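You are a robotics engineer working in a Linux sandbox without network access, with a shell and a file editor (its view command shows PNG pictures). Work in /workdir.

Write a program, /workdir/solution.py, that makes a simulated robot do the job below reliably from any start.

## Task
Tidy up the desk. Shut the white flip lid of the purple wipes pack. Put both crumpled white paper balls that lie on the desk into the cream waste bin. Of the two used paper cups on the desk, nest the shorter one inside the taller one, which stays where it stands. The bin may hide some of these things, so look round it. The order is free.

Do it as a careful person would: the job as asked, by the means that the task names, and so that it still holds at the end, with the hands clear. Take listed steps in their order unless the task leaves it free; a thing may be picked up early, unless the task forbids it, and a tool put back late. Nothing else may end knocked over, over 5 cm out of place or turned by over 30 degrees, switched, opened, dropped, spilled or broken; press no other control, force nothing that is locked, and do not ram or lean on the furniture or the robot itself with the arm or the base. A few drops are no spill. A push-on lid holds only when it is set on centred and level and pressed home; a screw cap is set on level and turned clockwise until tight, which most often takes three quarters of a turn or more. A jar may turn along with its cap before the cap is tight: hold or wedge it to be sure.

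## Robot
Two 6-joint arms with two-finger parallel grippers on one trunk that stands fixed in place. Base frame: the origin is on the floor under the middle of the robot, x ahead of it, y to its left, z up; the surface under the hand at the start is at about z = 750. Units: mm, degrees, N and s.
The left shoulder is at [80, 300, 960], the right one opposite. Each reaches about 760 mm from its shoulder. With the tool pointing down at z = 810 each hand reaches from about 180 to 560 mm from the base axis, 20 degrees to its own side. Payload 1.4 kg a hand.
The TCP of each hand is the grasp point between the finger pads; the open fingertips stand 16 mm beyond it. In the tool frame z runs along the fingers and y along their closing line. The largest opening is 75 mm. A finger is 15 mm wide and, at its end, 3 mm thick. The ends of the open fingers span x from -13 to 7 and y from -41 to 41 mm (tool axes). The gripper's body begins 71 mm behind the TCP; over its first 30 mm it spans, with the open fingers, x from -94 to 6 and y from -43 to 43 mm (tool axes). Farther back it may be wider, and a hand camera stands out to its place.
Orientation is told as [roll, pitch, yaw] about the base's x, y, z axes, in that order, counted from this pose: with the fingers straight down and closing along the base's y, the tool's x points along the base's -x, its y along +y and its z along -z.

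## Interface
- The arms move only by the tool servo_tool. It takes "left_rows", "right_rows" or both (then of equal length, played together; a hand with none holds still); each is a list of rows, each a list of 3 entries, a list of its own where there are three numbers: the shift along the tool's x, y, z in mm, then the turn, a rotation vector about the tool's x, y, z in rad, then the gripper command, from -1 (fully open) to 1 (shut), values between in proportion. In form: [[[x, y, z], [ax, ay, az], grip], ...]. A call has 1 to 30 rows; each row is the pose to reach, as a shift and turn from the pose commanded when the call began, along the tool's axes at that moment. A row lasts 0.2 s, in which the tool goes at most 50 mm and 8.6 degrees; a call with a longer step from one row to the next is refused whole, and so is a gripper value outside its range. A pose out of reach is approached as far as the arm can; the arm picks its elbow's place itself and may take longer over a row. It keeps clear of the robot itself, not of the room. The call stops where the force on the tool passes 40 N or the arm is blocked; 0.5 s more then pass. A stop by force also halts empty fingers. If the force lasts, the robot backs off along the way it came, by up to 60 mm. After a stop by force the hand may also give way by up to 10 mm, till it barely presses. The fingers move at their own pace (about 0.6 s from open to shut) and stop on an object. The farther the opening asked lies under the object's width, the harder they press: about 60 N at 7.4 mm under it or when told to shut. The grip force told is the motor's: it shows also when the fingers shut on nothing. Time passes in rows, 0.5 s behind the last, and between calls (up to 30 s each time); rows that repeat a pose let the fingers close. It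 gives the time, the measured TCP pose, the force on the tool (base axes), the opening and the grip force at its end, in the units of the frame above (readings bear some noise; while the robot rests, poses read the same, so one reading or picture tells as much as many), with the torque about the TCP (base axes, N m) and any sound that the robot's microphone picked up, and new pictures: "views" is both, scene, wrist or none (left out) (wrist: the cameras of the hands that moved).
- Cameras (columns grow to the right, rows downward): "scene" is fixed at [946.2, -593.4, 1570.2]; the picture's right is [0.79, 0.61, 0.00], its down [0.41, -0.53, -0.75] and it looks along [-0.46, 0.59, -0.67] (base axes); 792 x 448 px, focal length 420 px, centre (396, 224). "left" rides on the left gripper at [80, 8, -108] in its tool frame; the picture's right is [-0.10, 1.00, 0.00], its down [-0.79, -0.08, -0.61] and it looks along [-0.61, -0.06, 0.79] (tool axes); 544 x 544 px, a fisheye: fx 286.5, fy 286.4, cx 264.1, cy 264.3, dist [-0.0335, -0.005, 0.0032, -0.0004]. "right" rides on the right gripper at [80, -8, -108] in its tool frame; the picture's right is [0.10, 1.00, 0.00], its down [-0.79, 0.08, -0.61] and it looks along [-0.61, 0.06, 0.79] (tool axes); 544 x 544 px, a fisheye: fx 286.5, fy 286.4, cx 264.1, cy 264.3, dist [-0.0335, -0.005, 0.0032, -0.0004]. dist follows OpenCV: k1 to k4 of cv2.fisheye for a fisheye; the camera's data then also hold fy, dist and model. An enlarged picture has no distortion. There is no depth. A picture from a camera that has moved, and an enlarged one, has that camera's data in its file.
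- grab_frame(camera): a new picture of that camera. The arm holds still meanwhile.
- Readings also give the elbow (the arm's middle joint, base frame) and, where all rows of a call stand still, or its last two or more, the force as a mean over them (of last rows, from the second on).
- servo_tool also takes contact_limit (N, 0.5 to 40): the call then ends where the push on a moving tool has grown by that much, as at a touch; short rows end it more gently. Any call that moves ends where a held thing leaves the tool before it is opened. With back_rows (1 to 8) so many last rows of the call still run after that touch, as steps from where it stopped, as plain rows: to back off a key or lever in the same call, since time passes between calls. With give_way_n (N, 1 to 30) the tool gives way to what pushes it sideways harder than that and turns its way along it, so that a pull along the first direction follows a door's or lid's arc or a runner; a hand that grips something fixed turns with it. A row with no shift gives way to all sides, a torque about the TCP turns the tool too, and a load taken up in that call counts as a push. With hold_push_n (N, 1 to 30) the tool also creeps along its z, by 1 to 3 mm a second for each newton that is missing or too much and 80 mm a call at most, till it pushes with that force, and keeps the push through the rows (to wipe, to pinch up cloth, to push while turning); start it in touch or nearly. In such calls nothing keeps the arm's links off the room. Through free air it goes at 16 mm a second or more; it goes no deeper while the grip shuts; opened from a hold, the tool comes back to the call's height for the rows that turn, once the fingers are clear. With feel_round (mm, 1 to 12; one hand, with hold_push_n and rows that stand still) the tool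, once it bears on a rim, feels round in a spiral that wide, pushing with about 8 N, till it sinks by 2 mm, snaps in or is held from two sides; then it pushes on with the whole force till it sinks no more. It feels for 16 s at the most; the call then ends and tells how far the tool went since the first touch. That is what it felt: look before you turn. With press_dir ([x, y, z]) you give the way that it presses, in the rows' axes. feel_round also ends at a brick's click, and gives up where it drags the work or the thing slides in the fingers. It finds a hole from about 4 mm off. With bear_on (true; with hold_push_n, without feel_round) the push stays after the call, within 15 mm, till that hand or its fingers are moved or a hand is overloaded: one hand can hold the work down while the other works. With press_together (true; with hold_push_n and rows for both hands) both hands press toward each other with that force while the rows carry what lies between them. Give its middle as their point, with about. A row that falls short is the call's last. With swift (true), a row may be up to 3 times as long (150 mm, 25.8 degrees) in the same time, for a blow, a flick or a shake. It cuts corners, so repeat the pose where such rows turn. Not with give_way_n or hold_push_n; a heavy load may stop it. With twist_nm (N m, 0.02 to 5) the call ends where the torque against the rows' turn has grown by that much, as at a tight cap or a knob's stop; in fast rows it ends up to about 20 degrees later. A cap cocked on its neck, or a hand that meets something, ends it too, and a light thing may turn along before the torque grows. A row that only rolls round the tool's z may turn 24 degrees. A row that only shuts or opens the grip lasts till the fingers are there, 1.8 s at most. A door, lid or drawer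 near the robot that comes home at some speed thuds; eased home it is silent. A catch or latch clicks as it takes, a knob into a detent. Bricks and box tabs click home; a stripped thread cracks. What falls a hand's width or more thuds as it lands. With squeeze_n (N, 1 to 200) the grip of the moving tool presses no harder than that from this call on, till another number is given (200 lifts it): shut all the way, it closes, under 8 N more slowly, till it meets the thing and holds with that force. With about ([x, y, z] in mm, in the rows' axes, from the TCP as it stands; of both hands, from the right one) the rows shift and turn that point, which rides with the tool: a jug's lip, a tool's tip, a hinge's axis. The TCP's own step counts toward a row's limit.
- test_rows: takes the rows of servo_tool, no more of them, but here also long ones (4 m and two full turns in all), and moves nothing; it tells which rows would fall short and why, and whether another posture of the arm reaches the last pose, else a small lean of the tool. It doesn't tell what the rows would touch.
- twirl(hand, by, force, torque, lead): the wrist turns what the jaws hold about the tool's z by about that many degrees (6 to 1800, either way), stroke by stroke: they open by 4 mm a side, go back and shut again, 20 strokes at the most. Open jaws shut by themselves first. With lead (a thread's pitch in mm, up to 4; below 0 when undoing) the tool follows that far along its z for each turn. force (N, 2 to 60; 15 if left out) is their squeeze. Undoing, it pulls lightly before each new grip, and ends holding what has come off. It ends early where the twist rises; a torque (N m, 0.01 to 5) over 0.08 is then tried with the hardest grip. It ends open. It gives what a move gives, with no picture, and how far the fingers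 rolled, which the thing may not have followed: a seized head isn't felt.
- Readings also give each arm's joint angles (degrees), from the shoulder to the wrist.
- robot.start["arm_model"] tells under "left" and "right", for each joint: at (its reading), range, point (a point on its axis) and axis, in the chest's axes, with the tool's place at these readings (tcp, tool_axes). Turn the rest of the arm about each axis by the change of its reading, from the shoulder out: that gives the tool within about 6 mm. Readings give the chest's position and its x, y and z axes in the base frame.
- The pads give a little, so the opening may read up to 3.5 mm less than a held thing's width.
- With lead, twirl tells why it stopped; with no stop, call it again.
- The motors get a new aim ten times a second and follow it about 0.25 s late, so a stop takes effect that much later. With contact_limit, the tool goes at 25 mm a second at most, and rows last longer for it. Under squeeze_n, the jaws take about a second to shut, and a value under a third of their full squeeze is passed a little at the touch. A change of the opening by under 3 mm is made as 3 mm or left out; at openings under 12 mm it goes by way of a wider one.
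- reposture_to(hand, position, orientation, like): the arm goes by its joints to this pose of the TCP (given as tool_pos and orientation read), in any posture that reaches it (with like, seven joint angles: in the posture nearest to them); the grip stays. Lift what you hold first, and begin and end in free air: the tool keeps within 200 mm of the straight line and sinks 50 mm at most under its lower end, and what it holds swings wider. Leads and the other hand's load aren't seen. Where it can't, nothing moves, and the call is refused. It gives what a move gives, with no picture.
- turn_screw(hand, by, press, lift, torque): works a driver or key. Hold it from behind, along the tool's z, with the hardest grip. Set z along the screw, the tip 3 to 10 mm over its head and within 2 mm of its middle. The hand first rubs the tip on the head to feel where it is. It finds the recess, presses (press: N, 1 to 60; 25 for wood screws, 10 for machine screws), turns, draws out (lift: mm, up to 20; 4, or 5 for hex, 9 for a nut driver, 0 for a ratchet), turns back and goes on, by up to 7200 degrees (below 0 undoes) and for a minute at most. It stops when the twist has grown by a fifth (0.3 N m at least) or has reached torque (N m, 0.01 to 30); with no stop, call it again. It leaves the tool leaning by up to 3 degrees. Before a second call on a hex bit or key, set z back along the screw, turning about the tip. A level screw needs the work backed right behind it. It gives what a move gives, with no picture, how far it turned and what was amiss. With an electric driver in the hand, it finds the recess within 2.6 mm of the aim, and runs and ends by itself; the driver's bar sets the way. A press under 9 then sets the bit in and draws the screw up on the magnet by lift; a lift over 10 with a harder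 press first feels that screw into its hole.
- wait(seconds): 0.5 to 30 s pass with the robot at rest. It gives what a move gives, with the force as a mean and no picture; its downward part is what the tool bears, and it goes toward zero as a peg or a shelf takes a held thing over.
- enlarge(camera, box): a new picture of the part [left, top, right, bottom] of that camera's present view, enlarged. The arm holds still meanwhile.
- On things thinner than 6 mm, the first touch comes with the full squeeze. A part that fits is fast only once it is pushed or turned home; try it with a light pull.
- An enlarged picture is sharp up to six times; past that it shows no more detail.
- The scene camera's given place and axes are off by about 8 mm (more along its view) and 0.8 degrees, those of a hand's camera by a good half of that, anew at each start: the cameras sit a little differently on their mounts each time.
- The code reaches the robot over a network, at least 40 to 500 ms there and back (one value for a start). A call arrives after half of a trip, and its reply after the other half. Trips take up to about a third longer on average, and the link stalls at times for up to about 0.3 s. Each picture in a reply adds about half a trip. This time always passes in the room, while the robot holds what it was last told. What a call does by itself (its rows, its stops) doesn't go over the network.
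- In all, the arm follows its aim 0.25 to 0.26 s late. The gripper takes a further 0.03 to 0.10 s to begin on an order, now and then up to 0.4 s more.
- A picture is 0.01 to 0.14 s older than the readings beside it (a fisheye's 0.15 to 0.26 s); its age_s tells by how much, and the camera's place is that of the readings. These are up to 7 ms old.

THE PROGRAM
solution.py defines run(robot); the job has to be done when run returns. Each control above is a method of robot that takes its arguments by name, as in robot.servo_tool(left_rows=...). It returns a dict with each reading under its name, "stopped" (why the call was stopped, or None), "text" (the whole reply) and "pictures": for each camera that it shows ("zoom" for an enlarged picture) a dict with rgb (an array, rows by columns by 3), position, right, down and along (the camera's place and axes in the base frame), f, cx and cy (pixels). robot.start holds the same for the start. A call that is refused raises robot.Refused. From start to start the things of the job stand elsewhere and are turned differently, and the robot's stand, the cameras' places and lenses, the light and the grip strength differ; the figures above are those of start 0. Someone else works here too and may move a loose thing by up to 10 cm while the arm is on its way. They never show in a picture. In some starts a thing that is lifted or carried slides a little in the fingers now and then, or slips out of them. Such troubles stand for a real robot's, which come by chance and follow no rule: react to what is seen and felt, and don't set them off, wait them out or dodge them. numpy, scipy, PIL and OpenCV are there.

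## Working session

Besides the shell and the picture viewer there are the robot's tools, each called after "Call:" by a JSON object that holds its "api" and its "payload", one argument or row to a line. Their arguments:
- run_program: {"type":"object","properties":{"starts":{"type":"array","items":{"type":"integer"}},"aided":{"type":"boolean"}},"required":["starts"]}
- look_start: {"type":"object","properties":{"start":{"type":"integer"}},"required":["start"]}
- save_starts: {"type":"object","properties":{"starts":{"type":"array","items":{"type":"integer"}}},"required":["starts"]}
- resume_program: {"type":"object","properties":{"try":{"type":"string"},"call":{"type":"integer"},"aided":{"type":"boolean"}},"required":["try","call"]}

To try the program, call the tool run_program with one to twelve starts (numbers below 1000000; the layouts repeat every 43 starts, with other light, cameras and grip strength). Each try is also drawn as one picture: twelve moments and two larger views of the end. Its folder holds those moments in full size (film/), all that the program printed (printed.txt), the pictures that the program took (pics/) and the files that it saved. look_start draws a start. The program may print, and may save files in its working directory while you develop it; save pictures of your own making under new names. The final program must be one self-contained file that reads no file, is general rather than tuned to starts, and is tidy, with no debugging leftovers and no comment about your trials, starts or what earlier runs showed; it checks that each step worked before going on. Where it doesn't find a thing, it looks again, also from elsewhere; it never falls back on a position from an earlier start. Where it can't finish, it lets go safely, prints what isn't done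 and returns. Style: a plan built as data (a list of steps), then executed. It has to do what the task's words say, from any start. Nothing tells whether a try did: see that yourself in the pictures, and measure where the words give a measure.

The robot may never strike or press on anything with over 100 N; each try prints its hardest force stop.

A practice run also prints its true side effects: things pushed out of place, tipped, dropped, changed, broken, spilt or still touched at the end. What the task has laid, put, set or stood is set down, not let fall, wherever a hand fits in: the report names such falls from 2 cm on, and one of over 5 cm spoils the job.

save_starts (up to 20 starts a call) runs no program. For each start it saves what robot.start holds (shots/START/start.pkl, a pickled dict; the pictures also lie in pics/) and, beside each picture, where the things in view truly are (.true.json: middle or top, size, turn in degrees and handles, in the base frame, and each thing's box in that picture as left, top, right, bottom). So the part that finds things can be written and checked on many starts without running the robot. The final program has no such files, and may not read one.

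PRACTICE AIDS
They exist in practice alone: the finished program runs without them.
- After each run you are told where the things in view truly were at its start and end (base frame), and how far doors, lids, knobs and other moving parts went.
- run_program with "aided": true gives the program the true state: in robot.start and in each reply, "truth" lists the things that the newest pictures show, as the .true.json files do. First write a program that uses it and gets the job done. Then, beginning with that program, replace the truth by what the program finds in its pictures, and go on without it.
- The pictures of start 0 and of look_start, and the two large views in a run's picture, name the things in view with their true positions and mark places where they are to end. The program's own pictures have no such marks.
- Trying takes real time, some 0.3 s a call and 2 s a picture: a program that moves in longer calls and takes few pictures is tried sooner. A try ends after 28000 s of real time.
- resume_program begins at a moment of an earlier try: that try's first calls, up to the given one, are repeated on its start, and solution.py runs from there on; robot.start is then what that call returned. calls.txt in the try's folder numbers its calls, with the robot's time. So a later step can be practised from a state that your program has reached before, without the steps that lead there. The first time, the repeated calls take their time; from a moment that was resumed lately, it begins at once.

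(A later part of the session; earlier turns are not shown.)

```bash
cd /workdir; cat src/40_arm.py src/50_plan.py
```

```text
# ---------------------------------------------------------------- the arms

Posture = namedtuple("Posture", "elbow crook knuckle motor wrist tcp axes")
SHOULDER, UPPER_ARM, FOREARM, WRIST_LINK, STRAIGHT = 20.0, 264.0, 252.2, 74.0, 13.75
TCP_TO_WRIST = np.array([-44.1, 0.0, -166.2])
JOINT_RANGE = np.array([[-90, -70, 25, -84, -84, -113], [90, 110, 165, 84, 84, 113]])
JOINT_STOPS = np.array([[-95, -75, 18, -87, -87, -116], [95, 115, 170, 87, 87, 116]])
JOINT_LEVER = np.array([11.0, 11.0, 8.0, 4.0, 3.0, 2.0])
JOINT_FRICTION = np.array([0.2, 0.85, 0.32, 0.22, 0.23, 0.2])
JOINT_SAG = np.array([0.0, 0.0, 0.17, 0.0, 0.0, 0.0])
OPEN = 75.0
FINGERTIP = np.array([1.5, 0.0, 14.0])

# The edge of an open finger as its hand's camera sees it, in the tool frame.
FINGER_EDGE = np.array([[-42.6, 39.0, -28.1], [-16.2, 37.2, 1.2], [-4.0, 37.4, 15.1], [7.3, 37.5, 14.4], [6.6, 40.0, 12.2],
                        [6.4, 42.6, -1.7], [6.7, 44.4, -12.7], [6.9, 53.0, -33.7], [7.2, 59.1, -49.0]])
# Spheres (x, y, z, radius) that cover a finger, with y counted from its pad, and the gripper's body.
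FINGER_SPHERES = np.array([
    [4, 1.5, 12, 3], [-2, 1.5, 12, 3], [3, 2.5, 0, 4], [-12, 2.5, 0, 4], [1, 4, -14, 6], [-13, 4, -14, 6], [-24, 4, -14, 6],
    [-2, 8, -33, 9], [-20, 8, -33, 9], [-38, 8, -33, 9], [-5, 11, -52, 12], [-28, 11, -52, 12], [-55, 11, -52, 12],
    [-6, 13, -70, 13], [-31, 13, -70, 13], [-56, 13, -70, 13], [-82, 13, -70, 13]])
BODY_SPHERES = np.r_[grid([-10, -44, -78], [-30, 0, 30], [-88], [17]),
                     [[-44, 0, -120, 33], [-85, 0, -120, 22], [-44, 0, -166, 40]]]


def forward(joints):
    """The posture for joint angles, counted from the foot of the arm's first axis."""
    swing, lift, bend, pitch, sway, spin = np.moveaxis(joints, -1, 0)
    plane = rot(2, swing)
    elbow = SHOULDER * plane[..., 0] + UPPER_ARM * (plane @ rot(1, lift))[..., 2]
    knuckle = elbow + FOREARM * (plane @ rot(1, lift + bend - STRAIGHT))[..., 2]
    crook = knuckle - 245 * (plane @ rot(1, lift + bend))[..., 2]
    link = plane @ rot(1, lift + bend + pitch)
    wrist = knuckle + WRIST_LINK * link[..., 2]
    axes = link @ rot(0, -sway) @ rot(2, spin)
    return Posture(elbow, crook, knuckle, wrist - 80 * link[..., 0], wrist, wrist - apply(axes, TCP_TO_WRIST), axes)


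def inverse(tcp, axes):
    """The elbow-up joint angles for a tool pose; out of reach, the arm is all but stretched toward it."""
    wrist = tcp + apply(axes, TCP_TO_WRIST)
    swing = bearing(wrist)
    local = rot(2, -swing) @ axes
    sway = np.degrees(np.arcsin(local[..., 1, 2].clip(-1, 1)))
    slope = np.arctan2(local[..., 0, 2], local[..., 2, 2]) % (2 * np.pi)
    spin = bearing((rot(0, sway) @ rot(1, -np.degrees(slope)) @ local)[..., 0])
    out = norm(wrist[..., :2]) - SHOULDER - WRIST_LINK * np.sin(slope)
    up = wrist[..., 2] - WRIST_LINK * np.cos(slope)
    bend = np.arccos(np.clip((out ** 2 + up ** 2 - UPPER_ARM ** 2 - FOREARM ** 2) / (2 * UPPER_ARM * FOREARM), -1, 0.983))
    lift = np.arctan2(out, up) - np.arctan2(FOREARM * np.sin(bend), UPPER_ARM + FOREARM * np.cos(bend))
    lift, bend = np.degrees(lift), np.degrees(bend) + STRAIGHT
    return np.stack([swing, lift, bend, np.degrees(slope) - lift - bend, sway, spin], -1)


def camera_mount(picture, tool):
    """Where a hand's camera sits on the tool, set right by the edges of the open fingers in its picture."""
    view = View(picture)
    place, axes = (view.position - tool.tcp) @ tool.axes, tool.axes.T @ view.axes
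    light = blur(np.sqrt(view.rgb.mean(2, dtype=np.float32)), 0.8)
    counts = [14, 8, 3, 1, 5, 5, 8, 8]
    steps = np.repeat(np.diff(FINGER_EDGE, axis=0), counts, axis=0)
    shares = np.concatenate([(np.arange(count) + 0.5) / count for count in counts])[:, None]
    points = np.repeat(FINGER_EDGE[:-1], counts, axis=0) + shares * steps
    points, steps = np.r_[points, points * [1, -1, 1]], np.r_[steps, steps * [-1, 1, -1]]

    def pixels(shift, tilt=np.zeros(3)):
        return view.pixels((points - place - shift) @ axes @ turn(tilt))

    normals = unit(pixels(-0.01 * steps) - pixels(0))[:, ::-1] * [1, -1]

    def step_of_light(at, width):
        return sample(light, at + width * normals) - sample(light, at - width * normals)

    shifts = grid(span(13, 1), span(13, 1), span(16, 2))
    scores = [step_of_light(pixels(some[:, None]), 2).clip(-1, 2).sum(1) for some in np.array_split(shifts, 10)]
    change = np.r_[shifts[np.concatenate(scores).argmax()], 0, 0, 0]
    for _ in range(3):
        across = pixels(change[:3], change[3:]) + span(3, 0.1)[:, None, None] * normals
        contrast = step_of_light(across, 1)
        edge, clear = across[contrast.argmax(0), np.arange(len(points))], contrast.max(0) > 0.6
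        change = least_squares(lambda trial: np.r_[2 * ((pixels(trial[:3], trial[3:]) - edge) * normals).sum(1)[clear],
                                                   trial / [4, 4, 5, 0.45, 0.45, 0.45]], change, loss="soft_l1").x
    return place + change[:3], axes @ turn(change[3:])


class Arm:
    """One arm: where it truly is for given joint readings, and how to get it there against friction.

    Its errors are six joint offsets, the sag of three joints, and the shift, turn and scale (per
    cent) of the desk frame.  A Kalman filter learns them from the hand's camera.  The readings are
    calibrated so that the offsets do not move the TCP in the posture in which the arm begins."""

    USUAL_ERROR = np.array([0, -0.3, 0, 0, 0, 0, 0.3, 0.4, 0.4, 0, 0, 0, 0, 0])
    ERROR_SPREAD = np.array([0.8, 1.2, 1.8, 3, 2, 3.3, 0.5, 0.5, 0.7, 12, 12, 4, 1, 1.5])
    UNMODELLED = np.diag([1.0, 1.0, 1.0, 0.2, 0.2, 0.2]) ** 2
    PIVOT = np.array([550.0, 0.0, DESK])

    def __init__(self, robot, side):
        self.robot, self.side = robot, side
        self.outward = 1 if side == "left" else -1
        self.base = np.array(robot.start["chest position"]) + [60, 300 * self.outward, 0]
        self.error, self.doubt = self.USUAL_ERROR.copy(), np.diag(self.ERROR_SPREAD ** 2)
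        self.opening, self.held = OPEN, None
        self._read(robot.start)
        self.home, self.aim, self.way = self.joints, None, np.zeros(6)
        tool, picture = forward(self.joints), robot.start["pictures"][side]
        self.mount = camera_mount(picture, tool._replace(tcp=tool.tcp + self.base))
        self.wood = np.zeros(3, np.float32)
        self.wood = self.view(picture).wood_colour()

    def _read(self, reply):
        signs = [-self.outward, 1, 1, 1, self.outward, -self.outward]
        self.readings = list(reply[self.side + "_joint angles"])
        self.joints = (np.delete(self.readings, 2) - [0, 0, 0, 0, 90, 0]) * signs
        self.width = reply[self.side + "_gripper_width"]

    @staticmethod
    def _levers(joints):
        """How hard the hand's weight pulls on the second, third and fourth joint; about 1 at full stretch."""
        plain = forward(joints)
        hand = norm((plain.wrist + plain.tcp)[..., :2]) / 2
        return np.stack([hand / 550, (hand - norm(plain.elbow[..., :2])) / 350,
                         (hand - norm(plain.knuckle[..., :2])) / 150], -1)

    def _offsets(self, joints, error):
        return error[:6] + (self._levers(joints) * error[6:9]) @ np.eye(6)[1:4]

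    def _calibration(self, error):
        return forward(self.home).tcp - forward(self.home + self._offsets(self.home, error)).tcp

    def posture(self, joints=None, error=None):
        joints = self.joints if joints is None else joints
        error = self.error if error is None else error
        *places, axes = forward(joints + self._offsets(joints, error))
        places = np.array(places) + self._calibration(error)
        places[:2] = forward(inverse(places[-1], axes))[:2]
        frame = rot(2, error[12])
        places = self.PIVOT + error[9:12] + (1 + error[13] / 100) * (places + self.base - self.PIVOT) @ frame.T
        return Posture(*places, frame @ axes)

    def solve(self, tcp, axes):
        """The joint readings that put the tool there, and how many degrees the joints then have to spare."""
        frame = rot(2, -self.error[12])
        tcp = apply(frame, tcp - self.PIVOT - self.error[9:12]) / (1 + self.error[13] / 100) + self.PIVOT - self.base
        true = inverse(tcp, frame @ axes)
        plain = inverse(forward(true).tcp - self._calibration(self.error), frame @ axes)
        each = np.array([true, plain, plain - self._offsets(plain, self.error)])
        return each[-1], np.minimum(each - JOINT_RANGE[0], JOINT_RANGE[1] - each).min((0, -1))

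    @property
    def load(self):
        """What the hand holds (held, in the tool frame), in the desk frame."""
        tool = self.posture()
        return self.held and self.held.moved(tool.tcp, tool.axes)

    @load.setter
    def load(self, thing):
        tool = self.posture()
        self.held = thing and thing.moved(-tool.tcp @ tool.axes, tool.axes.T)

    def hand_spheres(self, opening):
        finger = FINGER_SPHERES + [0, opening / 2, 0, 0]
        stalk = np.linspace([20, 0, -120, 7], [*(self.mount[0] + [-10, 0, -8]), 7], 4)
        camera = [[*(self.mount[0] + [4, 0, -5]), 16]]
        return np.r_[finger, finger * [1, -1, 1, 1], BODY_SPHERES, stalk, camera]

    def spheres(self, joints, tool_spheres):
        """Centres and radii of spheres that cover the given ones on the tool, the wrist and the forearm."""
        posture = self.posture(joints)
        hand = posture.tcp[..., None, :] + tool_spheres[:, :3] @ np.swapaxes(posture.axes, -1, -2)
        links = [*np.linspace(posture.motor, posture.wrist, 3)[:2], (posture.knuckle + posture.wrist) / 2,
                 *np.linspace(posture.knuckle, posture.crook, 8), posture.elbow]
        return (np.concatenate([hand, np.stack(links, -2)], -2),
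                np.r_[tool_spheres[:, 3], 42, 36, 40, 43, 38, 34, 32, 32, 32, 34, 40, 45])

    def camera(self, joints=None, error=None):
        error = self.error if error is None else error
        tool = self.posture(joints, error)
        return tool.tcp + (1 + error[13] / 100) * apply(tool.axes, self.mount[0]), tool.axes @ self.mount[1]

    def view(self, picture=None):
        """What the hand's camera shows, less the hand itself."""
        picture = picture or self.robot.grab_frame(camera=self.side)["pictures"][self.side]
        view = View(picture, *self.mount)
        finger = np.r_[FINGER_EDGE, [[-80, 37.5, -66], [7, 64, -66]]] - [0, (OPEN - self.width) / 2, 0]
        body = grid([-94, -40, 6], span(54, 18), [-70, -90, -130])
        hand = sum(view.outline_mask(part) for part in (finger, finger * [1, -1, 1], body))
        view.usable[cv2.dilate(hand, disc(3)) > 0] = 0
        view.position, view.axes = self.camera()
        view.wood = self.wood
        return view

    def learn(self, view, desk_map, joints=None):
        """Correct the arm's errors by a view that its camera took at these joint readings."""
        view.position, view.axes = self.camera(joints)
        nudged = [self.camera(joints, self.error + nudge) for nudge in 0.01 * np.eye(len(self.error))]
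        slopes = np.array([np.r_[place - view.position, turn_of(axes @ view.axes.T)] for place, axes in nudged]).T / 0.01
        expected = slopes @ self.doubt @ slopes.T + self.UNMODELLED
        found = desk_map.register(view, expected + self.UNMODELLED)
        if found is None:
            return False
        change, covariance = found
        weight = np.linalg.inv(expected + covariance)
        if change @ weight @ change > 40:
            self.doubt = self.doubt + np.diag(self.ERROR_SPREAD ** 2) / 25
            return False
        gain = self.doubt @ slopes.T @ weight
        self.error = self.error + gain @ change
        self.doubt = self.doubt - gain @ slopes @ self.doubt + np.diag(self.ERROR_SPREAD ** 2) / 2500
        view.position, view.axes = self.camera(joints)
        return True

    def _anchor(self):
        """Command the pose that the arm is in, so that its aim is known from here on."""
        self.aim, self.way = self.joints, np.zeros(6)
        tool = forward(self.joints)
        angles = Rotation.from_matrix(tool.axes @ attitude(0, 0).T).as_euler("xyz", degrees=True)
        try:
            self._read(self.robot.reposture_to(hand=self.side, position=(tool.tcp + self.base).tolist(),
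                                               orientation=angles.tolist(), like=self.readings))
        except self.robot.Refused as refusal:
            note("anchor refused", refusal)  #D
            pass
        note("  anchor", self.joints - self.aim)  #D

    def _servo(self, steps, **options):
        rows = [[shift.tolist(), spin.tolist(), 1 - 2 * self.opening / OPEN] for shift, spin in steps]
        reply = self.robot.servo_tool(**{self.side + "_rows": rows}, **options)
        self._read(reply)
        if reply["stopped"]:
            self.aim = None
        return reply

    def grip(self, opening, rows=3, **options):
        self.opening = float(np.clip(opening, 0, OPEN))
        return self._servo(np.zeros((rows, 2, 3)), **options)

    def play(self, path, pace=20.0, trim=False, **options):
        """Go through the joint readings of path, by pace millimetres a row, aiming past them by the friction.

        With trim, a joint that goes on the same way as before is just aimed farther by what it lacks."""
        if self.aim is None:
            self._anchor()
        at, aims = self.joints, [self.aim]
        for joints in path:
            moves, way = np.abs(joints - at) > 0.09, np.sign(joints - at)
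            friction = JOINT_FRICTION * [1, self._levers(joints)[0], 1, 1, 1, 1]
            aim = np.where(trim & (way == self.way), aims[-1] + joints - at, joints - JOINT_SAG + way * friction)
            self.way, at = np.where(moves, way, self.way), np.where(moves, joints, at)
            aims.extend(np.linspace(aims[-1], np.where(moves, aim, aims[-1]), 41)[1:])
        self.aim, tool = aims[-1], forward(np.array(aims))
        turns = norm(turn_of(tool.axes[1:] @ np.swapaxes(tool.axes[:-1], 1, 2)))
        length = np.r_[0, np.cumsum(np.maximum(norm(np.diff(tool.tcp, axis=0)), 5 * turns) + 1e-6)]
        count = int(np.clip(np.ceil(length[-1] / pace), 1, 29))
        rows = np.searchsorted(length, length[-1] * np.r_[1:count + 1, count] / count - 1e-9)
        shifts, spins = (tool.tcp[rows] - tool.tcp[0]) @ tool.axes[0], turn_of(tool.axes[0].T @ tool.axes[rows])
        return self._servo(zip(shifts, np.radians(spins)), **options)

    def line(self, tcp, axes=None):
        """Joint readings along the straight line from where the tool is to that pose."""
        now = self.posture()
        spin = np.zeros(3) if axes is None else turn_of(axes @ now.axes.T)
        shares = np.linspace(0, 1, 2 + int(max(norm(tcp - now.tcp), 4 * norm(spin)) / 10))[1:, None]
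        joints, _ = self.solve(now.tcp + shares * (tcp - now.tcp), turn(shares * spin) @ now.axes)
        return joints.clip(*JOINT_STOPS)

    def move(self, path, pace=20.0, within=4.0):
        """Play a path and make up for what the arm lags at its end."""
        for attempt in range(3):
            stopped = self.play(path, pace, trim=attempt > 0)["stopped"]
            lag = norm(self.posture(path[-1]).tcp - self.posture().tcp)
            if stopped or lag > 30:
                self.aim = None
                raise Failed(f"the {self.side} arm was held up: {stopped or 'it lags behind'}")
            if lag < within:
                return
            path, pace = path[-1:], min(pace, 8.0)

# ---------------------------------------------------------------- keeping clear

class Room:
    """What one arm has to keep clear of, with its fingers so far open and with what it holds."""

    SIDES = (-610.0, 505.0)
    TRUNK_EDGE, TRUNK_ROUNDING = np.array([80.0, 0.0, 940.0]), 75.0  # the robot's own body lies behind and under this edge
    RANDOM = np.random.default_rng(1)

    def __init__(self, arm, things, opening=None):
        self.arm, self.things, self.margin = arm, things, 20.0
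        self.tool = arm.hand_spheres(arm.width if opening is None else opening)
        if arm.held:
            self.tool = np.r_[self.tool, arm.held.spheres()]

    def clearance(self, joints, desk_weight=1.0):
        centres, radii = self.arm.spheres(joints, self.tool)
        trunk = norm((centres - self.arm.error[9:12] - self.TRUNK_EDGE)[..., ::2].clip(0)) - self.TRUNK_ROUNDING
        gaps = np.minimum(trunk, np.minimum(centres[..., 1] - self.SIDES[0], self.SIDES[1] - centres[..., 1]))
        for thing in self.things:
            gaps = np.minimum(gaps, thing.gap(centres))
        return np.minimum(gaps - radii, desk_weight * (centres[..., 2] - radii - DESK)).min(-1)

    def rate(self, axes, *places):
        """For each tool attitude, the least room at the given TCP places; -inf where one is out of reach.

        The desk's height is well known, so room over it counts double.  A joint near its end has little room."""
        solved = [self.arm.solve(np.broadcast_to(place, (len(axes), 3)), axes) for place in places]
        spare = np.min([spare for _, spare in solved], 0)
        rating = np.where(spare > 0, 4 + 2 * spare, -np.inf)
        for joints, _ in solved:
            for part in np.array_split(np.flatnonzero(rating > 0), len(axes) // 2000 + 1):
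                rating[part] = np.minimum(rating[part], self.clearance(joints[part], 2.0))
        return rating

    def _waypoints(self, ends):
        """Postures a step back or up from either end, and free ones that mix the two ends, with some scatter."""
        count, random, tool = 2000, self.RANDOM, self.arm.posture(ends)
        across, high, turned = random.uniform(-0.6, 1.6, (3, count, 1)).clip(0, 1)
        scatter = random.uniform(0, 1, (count, 1)) * random.normal([-60, 0, 70, 0, 0], [110, 110, 110, 30, 25], (count, 5))
        tcp = tool.tcp[0] + np.c_[across, across, high] * (tool.tcp[1] - tool.tcp[0]) + scatter[:, :3]
        axes = turn(turned * turn_of(tool.axes[1] @ tool.axes[0].T)) @ tool.axes[0]
        pitch = 0 if isinstance(self.arm.held, Vessel) else scatter[:, 4]
        joints, spare = self.arm.solve(tcp, rot(2, scatter[:, 3]) @ axes @ rot(1, pitch))
        joints, along = joints[spare > 0], tool.axes[..., 2]
        steps, spare = self.arm.solve(tool.tcp + 60 * np.array([-along, -heading(bearing(along)), [UP, UP]]), tool.axes)
        return np.r_[steps[spare > 0], joints[self.clearance(joints) > self.margin][:200]]

    def route(self, tcp, axes):
        """Joint readings to go through to that pose, or None.  Near either end the margin may be less."""
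        goal, spare = self.arm.solve(tcp, axes)
        if spare <= 0:
            return None
        ends = np.array([self.arm.joints, goal])
        at_ends, end_places = self.clearance(ends), self.arm.posture(ends)

        def free(first, last, count):
            joints = np.linspace(first, last, count)
            places = self.arm.posture(joints[..., None, :])
            away = np.maximum(norm(places.tcp - end_places.tcp), norm(places.wrist - end_places.wrist))
            return (self.clearance(joints) > np.minimum((at_ends + 0.1 * away).min(-1) - 2, self.margin)).all(0)

        def wholly_free(first, last):
            return free(first, last, 3 + int(np.abs(last - first) @ JOINT_LEVER / 10))

        if wholly_free(*ends):
            return ends[1:]
        nodes = np.r_[ends, self._waypoints(ends)]
        costs = norm((nodes[:, None] - nodes) * JOINT_LEVER) + 60
        for end in (0, 1):
            blocked = ~free(ends[end], nodes, 10)
            costs[end, blocked] = costs[blocked, end] = np.inf
        for _ in range(600):
            _, previous = dijkstra(costs, indices=1, return_predecessors=True)
            if previous[0] < 0:
                break
            chain = [0]
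            while chain[-1] != 1:
                chain.append(previous[chain[-1]])
            legs = sorted(zip(chain, chain[1:]), key=lambda leg: min(leg) < 2)
            blocked = next((leg for leg in legs if not wholly_free(*nodes[list(leg)])), None)
            if not blocked:
                return nodes[chain[1:]]
            costs[blocked] = costs[blocked[::-1]] = np.inf
        return None

    def go(self, tcp, axes, within=4.0):
        """Take the tool to that pose; a held cup stays upright."""
        for self.margin in (20.0, 8.0):
            route = self.route(tcp, axes)
            if route is not None:
                break
        else:
            raise Failed(f"there is no free way for the {self.arm.side} arm")
        for joints in route[:-1]:
            self.arm.move([joints], within=7.0)
        self.arm.move(route[-1:], within=within)
```

```bash
cd /workdir; tail -30 runs/052_start761926/calls.txt | cut -c1-400; ls runs/052_start761926/film
```

```text
109 182.6 s enlarge
110 182.9 s enlarge
111 183.2 s enlarge
112 183.5 s enlarge
113 183.8 s enlarge
114 184.1 s enlarge
115 184.4 s enlarge
116 184.7 s enlarge
117 193.3 s servo_tool
118 200.0 s servo_tool
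119 201.5 s servo_tool
120 201.8 s grab_frame
121 203.8 s servo_tool
122 204.9 s servo_tool
123 206.8 s servo_tool
124 209.6 s servo_tool
125 210.9 s servo_tool
126 212.6 s servo_tool
127 215.7 s servo_tool
128 217.4 s servo_tool
129 218.3 s reposture_to
130 225.0 s servo_tool
131 225.2 s enlarge
132 225.5 s enlarge
133 225.8 s enlarge
134 226.1 s enlarge
135 226.4 s enlarge
136 226.7 s enlarge
137 227.0 s enlarge
138 227.3 s enlarge
00_0s.png
01_19s.png
02_33s.png
03_55s.png
04_69s.png
05_94s.png
06_105s.png
07_132s.png
08_152s.png
09_182s.png
10_204s.png
11_227s.png
```

View /workdir/runs/052_start761926/film.png

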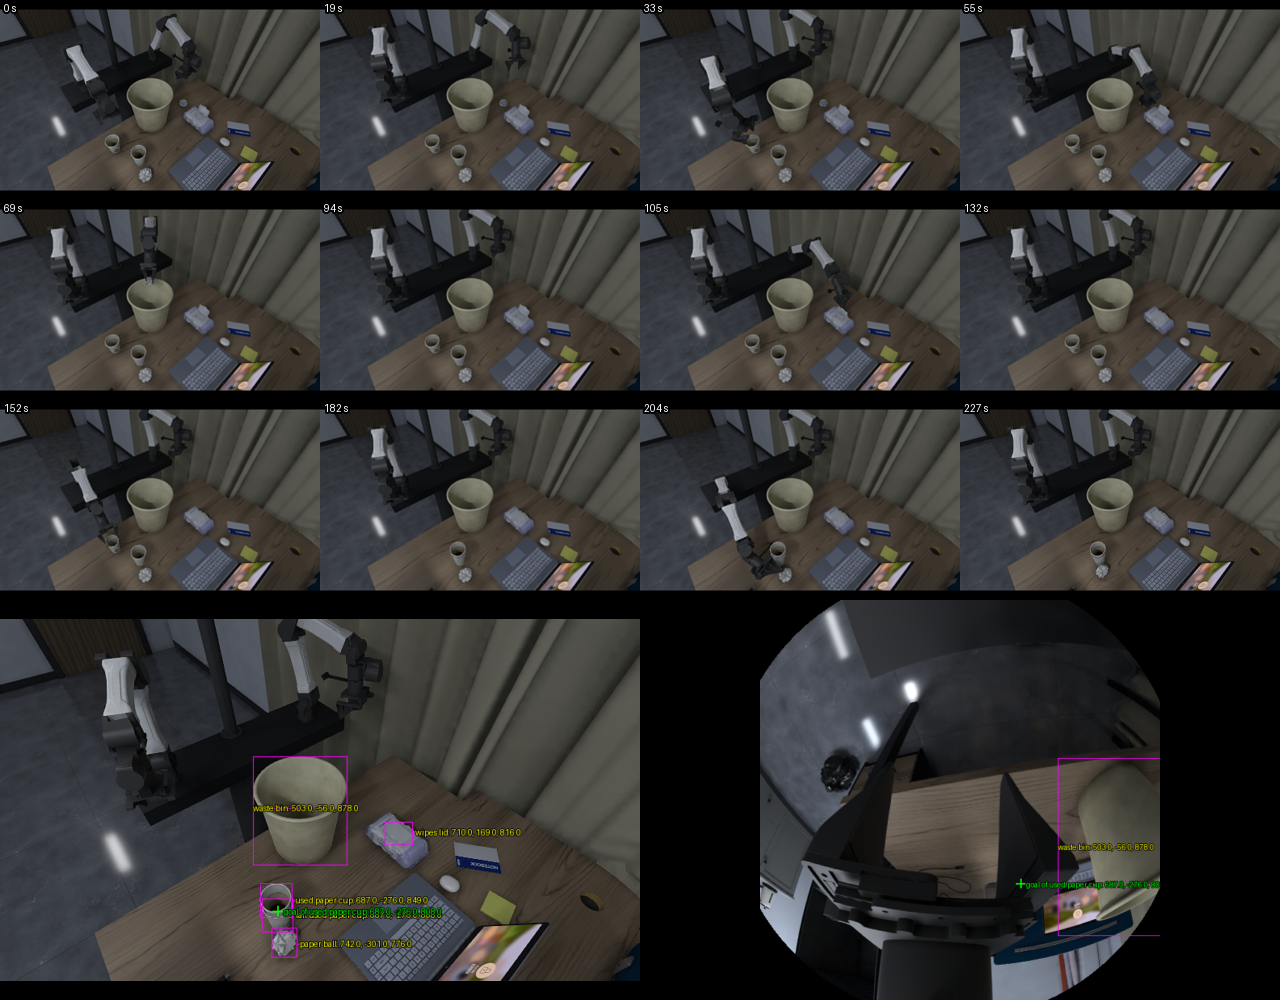

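```bash
cd /workdir; cat > solution.py <<'EOF'
import numpy as np
from PIL import Image
def run(robot):
    s = robot.start
    print(s.get("text"))
    z = robot.enlarge(camera="scene", box=[250, 280, 450, 440])
    Image.fromarray(z["pictures"]["zoom"]["rgb"]).save("z.png")
    g = robot.grab_frame(camera="right")
    Image.fromarray(g["pictures"]["right"]["rgb"]).save("r.png")
EOF
```

```text
(no output)
```

Call:
{"api": "resume_program", "payload": {
  "try": "052_start761926",
  "call": 128
}}

```text
start 761926: the program ran to its end; ended at 218 s after 2 calls; force stops 0; side effects: none; picture: runs/053_start761926/film.png
truly, at the start (base frame, mm): wipes lid middle [710.0, 204.0, 845.0], turned to 100.0 degrees (shut 0.0, open 150.0); paper ball middle [772.0, -298.0, 773.0]; waste bin middle [503.0, -56.0, 878.0], turned 67.0 degrees; paper ball middle [537.0, 205.0, 768.0]; used paper cup middle [535.0, -347.0, 799.0], turned -23.0 degrees; tall used paper cup middle [687.0, -276.0, 808.0], turned 22.0 degrees; wet wipe middle [710.0, 170.0, 799.0], its own corners [[642.0, 132.0, 798.0], [643.0, 203.0, 802.0], [778.0, 203.0, 802.0], [777.0, 132.0, 798.0]], 36% lying open; wet wipes pack middle [710.0, 170.0, 781.0], turned -90.0 degrees; charging plug middle [715.0, -469.0, 754.0], turned 90.0 degrees
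truly, at the end (base frame, mm): wipes lid middle [710.0, 169.0, 816.0], turned to -0.0 degrees (shut 0.0, open 150.0); paper ball middle [742.0, -301.0, 776.0]; waste bin middle [503.0, -56.0, 878.0], turned 67.0 degrees; paper ball middle [488.0, -49.0, 772.0]; used paper cup middle [687.0, -276.0, 849.0], turned -14.0 degrees; tall used paper cup middle [687.0, -276.0, 808.0], turned 21.0 degrees; charging plug middle [715.0, -469.0, 754.0], turned 90.0 degrees; drinking bottle middle [905.0, -385.0, 845.0], turned -90.0 degrees; bottle cap middle [905.0, -387.0, 940.0], turned -90.0 degrees; charging cable middle [877.0, -578.0, 759.0]; forward arrow key middle [921.0, -170.0, 766.0], slid to -0.0 (shut 0.0, open 1.0); end key middle [939.0, -171.0, 766.0], slid to -0.0 (shut 0.0, open 1.0); down arrow key middle [921.0, -151.0, 766.0], slid to -0.0 (shut 0.0, open 1.0); page down key middle [957.0, -171.0, 766.0], slid to -0.0 (shut 0.0, open 1.0); up arrow key middle [921.0, -132.0, 766.0], slid to -0.0 (shut 0.0, open 1.0); second shift key middle [939.0, -140.0, 766.0], slid to -0.0 (shut 0.0, open 1.0)
truly, parts that move: wipes lid turns from 0 (shut) to 150 (open) degrees: 100 at the start, -0 to 100 on the way, -0 at the end; small notebook cover turns from 0 (shut) to 175 (open) degrees: -0 at the start, -0 to -0 on the way, -0 at the end; earbud case lid turns from 0 (shut) to 105 (open) degrees: -0 at the start, -0 to -0 on the way, -0 at the end; forward arrow key slides from 0 (shut) to 1 (open) mm: -0 at the start, -0 to -0 on the way, -0 at the end; ctrl key slides from 0 (shut) to 1 (open) mm: -0 at the start, -0 to -0 on the way, -0 at the end; fn key slides from 0 (shut) to 1 (open) mm: -0 at the start, -0 to -0 on the way, -0 at the end; click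 pad slides from 0 (shut) to 1 (open) mm: -0 at the start, -0 to -0 on the way, -0 at the end; lock key slides from 0 (shut) to 1 (open) mm: -0 at the start, -0 to -0 on the way, -0 at the end
time: 217.4
left_tool_pos: [228.5, 369.9, 947.6]
left_orientation: [-0.6, -5.0, 17.4]
left_force: [1.0, -0.7, 0.2]
left_mean force: [0.97, -0.07, 0.15]
left_wrist_torque: [0.05, -0.03, 0.03]
left_gripper_width: 74.7
left_gripper_force: 0.0
left_joint angles: [-22.3, -14.4, 0.0, 123.8, 65.7, 89.0, -4.9]
left_elbow: [18.0, 283.0, 1216.1]
right_tool_pos: [748.0, -364.5, 793.6]
right_orientation: [78.9, -14.9, -66.4]
right_force: [-4.8, 2.1, 1.9]
right_mean force: [-11.34, 3.52, 5.58]
right_wrist_torque: [0.02, -0.12, -0.03]
right_gripper_width: 74.7
right_gripper_force: 0.0
right_joint angles: [-16.3, 86.3, 0.0, 46.8, -29.9, 53.7, 66.9]
right_elbow: [332.0, -380.0, 977.0]
right joints allow a turn about the tool's z of: [50.0, -180.0]
chest position: [-0.2, -0.1, 960.1]
chest axes: [[1.0, 0.0, 0.0], [0.0, 1.0, 0.0], [0.0, 0.0, 1.0]]
```

Call:
{"api": "resume_program", "payload": {
  "try": "052_start761926",
  "call": 126
}}

```text
start 761926: the program ran to its end; ended at 213 s after 2 calls; force stops 0; side effects: paper ball far is still touched; picture: runs/054_start761926/film.png
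truly, at the start (base frame, mm): wipes lid middle [710.0, 204.0, 845.0], turned to 100.0 degrees (shut 0.0, open 150.0); paper ball middle [772.0, -298.0, 773.0]; waste bin middle [503.0, -56.0, 878.0], turned 67.0 degrees; paper ball middle [537.0, 205.0, 768.0]; used paper cup middle [535.0, -347.0, 799.0], turned -23.0 degrees; tall used paper cup middle [687.0, -276.0, 808.0], turned 22.0 degrees; wet wipe middle [710.0, 170.0, 799.0], its own corners [[642.0, 132.0, 798.0], [643.0, 203.0, 802.0], [778.0, 203.0, 802.0], [777.0, 132.0, 798.0]], 36% lying open; wet wipes pack middle [710.0, 170.0, 781.0], turned -90.0 degrees; charging plug middle [715.0, -469.0, 754.0], turned 90.0 degrees
truly, at the end (base frame, mm): wipes lid middle [710.0, 169.0, 816.0], turned to -0.0 degrees (shut 0.0, open 150.0); paper ball middle [770.0, -298.0, 773.0]; waste bin middle [503.0, -56.0, 878.0], turned 67.0 degrees; paper ball middle [488.0, -49.0, 772.0]; used paper cup middle [687.0, -276.0, 849.0], turned -13.0 degrees; tall used paper cup middle [687.0, -276.0, 808.0], turned 22.0 degrees; charging plug middle [715.0, -469.0, 754.0], turned 90.0 degrees; forward arrow key middle [921.0, -170.0, 766.0], slid to -0.0 (shut 0.0, open 1.0); down arrow key middle [921.0, -151.0, 766.0], slid to -0.0 (shut 0.0, open 1.0); end key middle [939.0, -171.0, 766.0], slid to -0.0 (shut 0.0, open 1.0); up arrow key middle [921.0, -132.0, 766.0], slid to -0.0 (shut 0.0, open 1.0); page down key middle [957.0, -171.0, 766.0], slid to -0.0 (shut 0.0, open 1.0); second shift key middle [939.0, -140.0, 766.0], slid to -0.0 (shut 0.0, open 1.0); back arrow key middle [920.0, -113.0, 766.0], slid to -0.0 (shut 0.0, open 1.0); enter key middle [956.0, -144.0, 766.0], slid to -0.0 (shut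 0.0, open 1.0); second alt key middle [920.0, -93.0, 766.0], slid to -0.0 (shut 0.0, open 1.0)
truly, parts that move: wipes lid turns from 0 (shut) to 150 (open) degrees: 100 at the start, -0 to 100 on the way, -0 at the end; small notebook cover turns from 0 (shut) to 175 (open) degrees: -0 at the start, -0 to -0 on the way, -0 at the end; earbud case lid turns from 0 (shut) to 105 (open) degrees: -0 at the start, -0 to -0 on the way, -0 at the end; forward arrow key slides from 0 (shut) to 1 (open) mm: -0 at the start, -0 to -0 on the way, -0 at the end; ctrl key slides from 0 (shut) to 1 (open) mm: -0 at the start, -0 to -0 on the way, -0 at the end; fn key slides from 0 (shut) to 1 (open) mm: -0 at the start, -0 to -0 on the way, -0 at the end; click pad slides from 0 (shut) to 1 (open) mm: -0 at the start, -0 to -0 on the way, -0 at the end; lock key slides from 0 (shut) to 1 (open) mm: -0 at the start, -0 to -0 on the way, -0 at the end
time: 212.6
left_tool_pos: [228.5, 369.9, 947.6]
left_orientation: [-0.6, -5.0, 17.4]
left_force: [1.0, -0.7, 0.2]
left_wrist_torque: [0.04, -0.02, 0.04]
left_gripper_width: 74.7
left_gripper_force: 0.1
left_joint angles: [-22.3, -14.4, 0.0, 123.8, 65.7, 89.0, -4.9]
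left_elbow: [17.9, 283.0, 1216.0]
right_tool_pos: [776.2, -311.6, 773.6]
right_orientation: [76.8, -14.6, -66.0]
right_force: [7.4, -1.4, -4.1]
right_wrist_torque: [0.06, 0.07, -0.01]
right_gripper_width: 0.0
right_gripper_force: 38.3
right_joint angles: [-10.5, 98.4, 0.0, 24.2, -17.8, 59.8, 67.5]
right_elbow: [337.0, -351.0, 922.1]
right joints allow a turn about the tool's z of: [50.0, -180.0]
chest position: [-0.2, -0.1, 960.1]
chest axes: [[1.0, 0.0, 0.0], [0.0, 1.0, 0.0], [0.0, 0.0, 1.0]]
```

Call:
{"api": "resume_program", "payload": {
  "try": "052_start761926",
  "call": 124
}}

```text
start 761926: the program ran to its end; ended at 210 s after 2 calls; force stops 0; side effects: paper ball far is still touched; picture: runs/055_start761926/film.png
truly, at the start (base frame, mm): wipes lid middle [710.0, 204.0, 845.0], turned to 100.0 degrees (shut 0.0, open 150.0); paper ball middle [772.0, -298.0, 773.0]; waste bin middle [503.0, -56.0, 878.0], turned 67.0 degrees; paper ball middle [537.0, 205.0, 768.0]; used paper cup middle [535.0, -347.0, 799.0], turned -23.0 degrees; tall used paper cup middle [687.0, -276.0, 808.0], turned 22.0 degrees; wet wipe middle [710.0, 170.0, 799.0], its own corners [[642.0, 132.0, 798.0], [643.0, 203.0, 802.0], [778.0, 203.0, 802.0], [777.0, 132.0, 798.0]], 36% lying open; wet wipes pack middle [710.0, 170.0, 781.0], turned -90.0 degrees; charging plug middle [715.0, -469.0, 754.0], turned 90.0 degrees
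truly, at the end (base frame, mm): wipes lid middle [710.0, 169.0, 816.0], turned to -0.0 degrees (shut 0.0, open 150.0); paper ball middle [771.0, -298.0, 772.0]; waste bin middle [503.0, -56.0, 878.0], turned 67.0 degrees; paper ball middle [488.0, -49.0, 772.0]; used paper cup middle [687.0, -276.0, 849.0], turned -13.0 degrees; tall used paper cup middle [687.0, -276.0, 808.0], turned 22.0 degrees; charging plug middle [715.0, -469.0, 754.0], turned 90.0 degrees; forward arrow key middle [921.0, -170.0, 766.0], slid to -0.0 (shut 0.0, open 1.0); down arrow key middle [921.0, -151.0, 766.0], slid to -0.0 (shut 0.0, open 1.0); end key middle [939.0, -171.0, 766.0], slid to -0.0 (shut 0.0, open 1.0); up arrow key middle [921.0, -132.0, 766.0], slid to -0.0 (shut 0.0, open 1.0); page down key middle [957.0, -171.0, 766.0], slid to -0.0 (shut 0.0, open 1.0); second shift key middle [939.0, -140.0, 766.0], slid to -0.0 (shut 0.0, open 1.0); back arrow key middle [920.0, -113.0, 766.0], slid to -0.0 (shut 0.0, open 1.0); enter key middle [956.0, -144.0, 766.0], slid to -0.0 (shut 0.0, open 1.0); second alt key middle [920.0, -93.0, 766.0], slid to -0.0 (shut 0.0, open 1.0)
truly, parts that move: wipes lid turns from 0 (shut) to 150 (open) degrees: 100 at the start, -0 to 100 on the way, -0 at the end; small notebook cover turns from 0 (shut) to 175 (open) degrees: -0 at the start, -0 to -0 on the way, -0 at the end; earbud case lid turns from 0 (shut) to 105 (open) degrees: -0 at the start, -0 to -0 on the way, -0 at the end; forward arrow key slides from 0 (shut) to 1 (open) mm: -0 at the start, -0 to -0 on the way, -0 at the end; ctrl key slides from 0 (shut) to 1 (open) mm: -0 at the start, -0 to -0 on the way, -0 at the end; fn key slides from 0 (shut) to 1 (open) mm: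 -0 at the start, -0 to -0 on the way, -0 at the end; click pad slides from 0 (shut) to 1 (open) mm: -0 at the start, -0 to -0 on the way, -0 at the end; lock key slides from 0 (shut) to 1 (open) mm: -0 at the start, -0 to -0 on the way, -0 at the end
time: 209.6
left_tool_pos: [228.6, 369.9, 947.6]
left_orientation: [-0.6, -5.0, 17.3]
left_force: [1.0, -0.7, 0.2]
left_wrist_torque: [0.04, -0.02, 0.04]
left_gripper_width: 74.7
left_gripper_force: 0.1
left_joint angles: [-22.3, -14.4, 0.0, 123.8, 65.7, 89.0, -4.9]
left_elbow: [17.9, 283.0, 1216.0]
right_tool_pos: [775.2, -314.6, 770.7]
right_orientation: [76.4, -14.2, -66.6]
right_force: [3.7, -0.7, 0.6]
right_wrist_torque: [0.01, 0.11, 0.0]
right_gripper_width: 0.0
right_gripper_force: 38.3
right_joint angles: [-10.7, 97.7, 0.0, 26.1, -18.6, 60.3, 67.8]
right_elbow: [337.0, -352.0, 925.1]
right joints allow a turn about the tool's z of: [50.0, -180.0]
chest position: [-0.2, -0.1, 960.1]
chest axes: [[1.0, 0.0, 0.0], [0.0, 1.0, 0.0], [0.0, 0.0, 1.0]]
```

Call:
{"api": "resume_program", "payload": {
  "try": "052_start761926",
  "call": 123
}}

```text
start 761926: the program ran to its end; ended at 208 s after 2 calls; force stops 0; side effects: none; picture: runs/056_start761926/film.png
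truly, at the start (base frame, mm): wipes lid middle [710.0, 204.0, 845.0], turned to 100.0 degrees (shut 0.0, open 150.0); paper ball middle [772.0, -298.0, 773.0]; waste bin middle [503.0, -56.0, 878.0], turned 67.0 degrees; paper ball middle [537.0, 205.0, 768.0]; used paper cup middle [535.0, -347.0, 799.0], turned -23.0 degrees; tall used paper cup middle [687.0, -276.0, 808.0], turned 22.0 degrees; wet wipe middle [710.0, 170.0, 799.0], its own corners [[642.0, 132.0, 798.0], [643.0, 203.0, 802.0], [778.0, 203.0, 802.0], [777.0, 132.0, 798.0]], 36% lying open; wet wipes pack middle [710.0, 170.0, 781.0], turned -90.0 degrees; charging plug middle [715.0, -469.0, 754.0], turned 90.0 degrees
truly, at the end (base frame, mm): wipes lid middle [710.0, 169.0, 816.0], turned to -0.0 degrees (shut 0.0, open 150.0); paper ball middle [772.0, -298.0, 773.0]; waste bin middle [503.0, -56.0, 878.0], turned 67.0 degrees; paper ball middle [488.0, -49.0, 772.0]; used paper cup middle [687.0, -276.0, 849.0], turned -13.0 degrees; tall used paper cup middle [687.0, -276.0, 808.0], turned 22.0 degrees; charging plug middle [715.0, -469.0, 754.0], turned 90.0 degrees; forward arrow key middle [921.0, -170.0, 766.0], slid to -0.0 (shut 0.0, open 1.0); down arrow key middle [921.0, -151.0, 766.0], slid to -0.0 (shut 0.0, open 1.0); end key middle [939.0, -171.0, 766.0], slid to -0.0 (shut 0.0, open 1.0); up arrow key middle [921.0, -132.0, 766.0], slid to -0.0 (shut 0.0, open 1.0); page down key middle [957.0, -171.0, 766.0], slid to -0.0 (shut 0.0, open 1.0); second shift key middle [939.0, -140.0, 766.0], slid to -0.0 (shut 0.0, open 1.0); back arrow key middle [920.0, -113.0, 766.0], slid to -0.0 (shut 0.0, open 1.0); enter key middle [956.0, -144.0, 766.0], slid to -0.0 (shut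 0.0, open 1.0); backslash key middle [974.0, -151.0, 766.0], slid to -0.0 (shut 0.0, open 1.0)
truly, parts that move: wipes lid turns from 0 (shut) to 150 (open) degrees: 100 at the start, -0 to 100 on the way, -0 at the end; small notebook cover turns from 0 (shut) to 175 (open) degrees: -0 at the start, -0 to -0 on the way, -0 at the end; earbud case lid turns from 0 (shut) to 105 (open) degrees: -0 at the start, -0 to -0 on the way, -0 at the end; forward arrow key slides from 0 (shut) to 1 (open) mm: -0 at the start, -0 to -0 on the way, -0 at the end; ctrl key slides from 0 (shut) to 1 (open) mm: -0 at the start, -0 to -0 on the way, -0 at the end; fn key slides from 0 (shut) to 1 (open) mm: -0 at the start, -0 to -0 on the way, -0 at the end; click pad slides from 0 (shut) to 1 (open) mm: -0 at the start, -0 to -0 on the way, -0 at the end; lock key slides from 0 (shut) to 1 (open) mm: -0 at the start, -0 to -0 on the way, -0 at the end
time: 206.8
left_tool_pos: [228.6, 370.0, 947.6]
left_orientation: [-0.6, -5.0, 17.4]
left_force: [1.0, -0.7, 0.2]
left_wrist_torque: [0.04, -0.02, 0.04]
left_gripper_width: 74.7
left_gripper_force: 0.1
left_joint angles: [-22.3, -14.4, 0.0, 123.8, 65.6, 89.0, -4.9]
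left_elbow: [17.9, 283.0, 1216.0]
right_tool_pos: [775.5, -311.5, 800.2]
right_orientation: [76.4, -14.4, -66.2]
right_force: [13.8, -2.8, -7.0]
right_wrist_torque: [0.03, 0.08, 0.03]
right_gripper_width: 0.0
right_gripper_force: 38.3
right_joint angles: [-10.4, 90.1, 0.0, 34.9, -19.8, 60.1, 67.6]
right_elbow: [339.0, -351.0, 959.1]
right joints allow a turn about the tool's z of: [50.0, -180.0]
chest position: [-0.2, -0.1, 960.1]
chest axes: [[1.0, 0.0, 0.0], [0.0, 1.0, 0.0], [0.0, 0.0, 1.0]]
```

Call:
{"api": "resume_program", "payload": {
  "try": "052_start761926",
  "call": 127
}}

```text
start 761926: the program ran to its end; ended at 217 s after 2 calls; force stops 0; side effects: none; picture: runs/057_start761926/film.png
truly, at the start (base frame, mm): wipes lid middle [710.0, 204.0, 845.0], turned to 100.0 degrees (shut 0.0, open 150.0); paper ball middle [772.0, -298.0, 773.0]; waste bin middle [503.0, -56.0, 878.0], turned 67.0 degrees; paper ball middle [537.0, 205.0, 768.0]; used paper cup middle [535.0, -347.0, 799.0], turned -23.0 degrees; tall used paper cup middle [687.0, -276.0, 808.0], turned 22.0 degrees; wet wipe middle [710.0, 170.0, 799.0], its own corners [[642.0, 132.0, 798.0], [643.0, 203.0, 802.0], [778.0, 203.0, 802.0], [777.0, 132.0, 798.0]], 36% lying open; wet wipes pack middle [710.0, 170.0, 781.0], turned -90.0 degrees; charging plug middle [715.0, -469.0, 754.0], turned 90.0 degrees
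truly, at the end (base frame, mm): wipes lid middle [710.0, 169.0, 816.0], turned to -0.0 degrees (shut 0.0, open 150.0); paper ball middle [742.0, -301.0, 776.0]; waste bin middle [503.0, -56.0, 878.0], turned 67.0 degrees; used paper cup middle [687.0, -276.0, 849.0], turned -14.0 degrees; tall used paper cup middle [687.0, -276.0, 808.0], turned 21.0 degrees; charging plug middle [715.0, -469.0, 754.0], turned 90.0 degrees; drinking bottle middle [905.0, -385.0, 845.0], turned -90.0 degrees; bottle cap middle [905.0, -387.0, 940.0], turned -90.0 degrees; charging cable middle [877.0, -578.0, 759.0]; forward arrow key middle [921.0, -170.0, 766.0], slid to -0.0 (shut 0.0, open 1.0); down arrow key middle [921.0, -151.0, 766.0], slid to -0.0 (shut 0.0, open 1.0); end key middle [939.0, -171.0, 766.0], slid to -0.0 (shut 0.0, open 1.0); up arrow key middle [921.0, -132.0, 766.0], slid to -0.0 (shut 0.0, open 1.0); page down key middle [957.0, -171.0, 766.0], slid to -0.0 (shut 0.0, open 1.0); second shift key middle [939.0, -140.0, 766.0], slid to -0.0 (shut 0.0, open 1.0); back arrow key middle [920.0, -113.0, 766.0], slid to -0.0 (shut 0.0, open 1.0)
truly, parts that move: wipes lid turns from 0 (shut) to 150 (open) degrees: 100 at the start, -0 to 100 on the way, -0 at the end; forward arrow key slides from 0 (shut) to 1 (open) mm: -0 at the start, -0 to -0 on the way, -0 at the end; down arrow key slides from 0 (shut) to 1 (open) mm: -0 at the start, -0 to -0 on the way, -0 at the end; end key slides from 0 (shut) to 1 (open) mm: -0 at the start, -0 to -0 on the way, -0 at the end; up arrow key slides from 0 (shut) to 1 (open) mm: -0 at the start, -0 to -0 on the way, -0 at the end; page down key slides from 0 (shut) to 1 (open) mm: -0 at the start, -0 to -0 on the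 way, -0 at the end; second shift key slides from 0 (shut) to 1 (open) mm: -0 at the start, -0 to -0 on the way, -0 at the end; back arrow key slides from 0 (shut) to 1 (open) mm: -0 at the start, -0 to -0 on the way, -0 at the end
time: 215.7
left_tool_pos: [228.5, 369.9, 947.6]
left_orientation: [-0.6, -5.0, 17.3]
left_force: [0.9, -0.7, 0.2]
left_wrist_torque: [0.04, -0.03, 0.04]
left_gripper_width: 74.7
left_gripper_force: 0.1
left_joint angles: [-22.3, -14.4, 0.0, 123.8, 65.7, 89.0, -4.9]
left_elbow: [17.9, 283.0, 1216.0]
right_tool_pos: [751.6, -355.4, 809.3]
right_orientation: [81.1, -16.2, -65.8]
right_force: [-13.1, 4.8, 6.0]
right_wrist_torque: [-0.06, -0.02, -0.02]
right_gripper_width: 0.0
right_gripper_force: 38.3
right_joint angles: [-15.6, 85.5, 0.0, 46.9, -31.7, 53.2, 67.2]
right_elbow: [333.0, -376.0, 981.1]
right joints allow a turn about the tool's z of: [50.0, -180.0]
chest position: [-0.3, -0.1, 960.1]
chest axes: [[1.0, 0.0, 0.0001], [0.0, 1.0, -0.0001], [-0.0001, 0.0001, 1.0]]
```

```bash
cd /workdir; python3 -c "
from PIL import Image
ims=[]
for r in ['056','055','054','057','053']:
    a=Image.open(f'runs/{r}_start761926/z.png').convert('RGB'); b=Image.open(f'runs/{r}_start761926/r.png').convert('RGB')
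    a=a.resize((380,304)); b=b.resize((380,380)); ims.append((a,b))
W=Image.new('RGB',(380*5,684))
for i,(a,b) in enumerate(ims): W.paste(a,(380*i,0)); W.paste(b,(380*i,304))
W.save('dev/a.png')"
```

```text
(no output)
```

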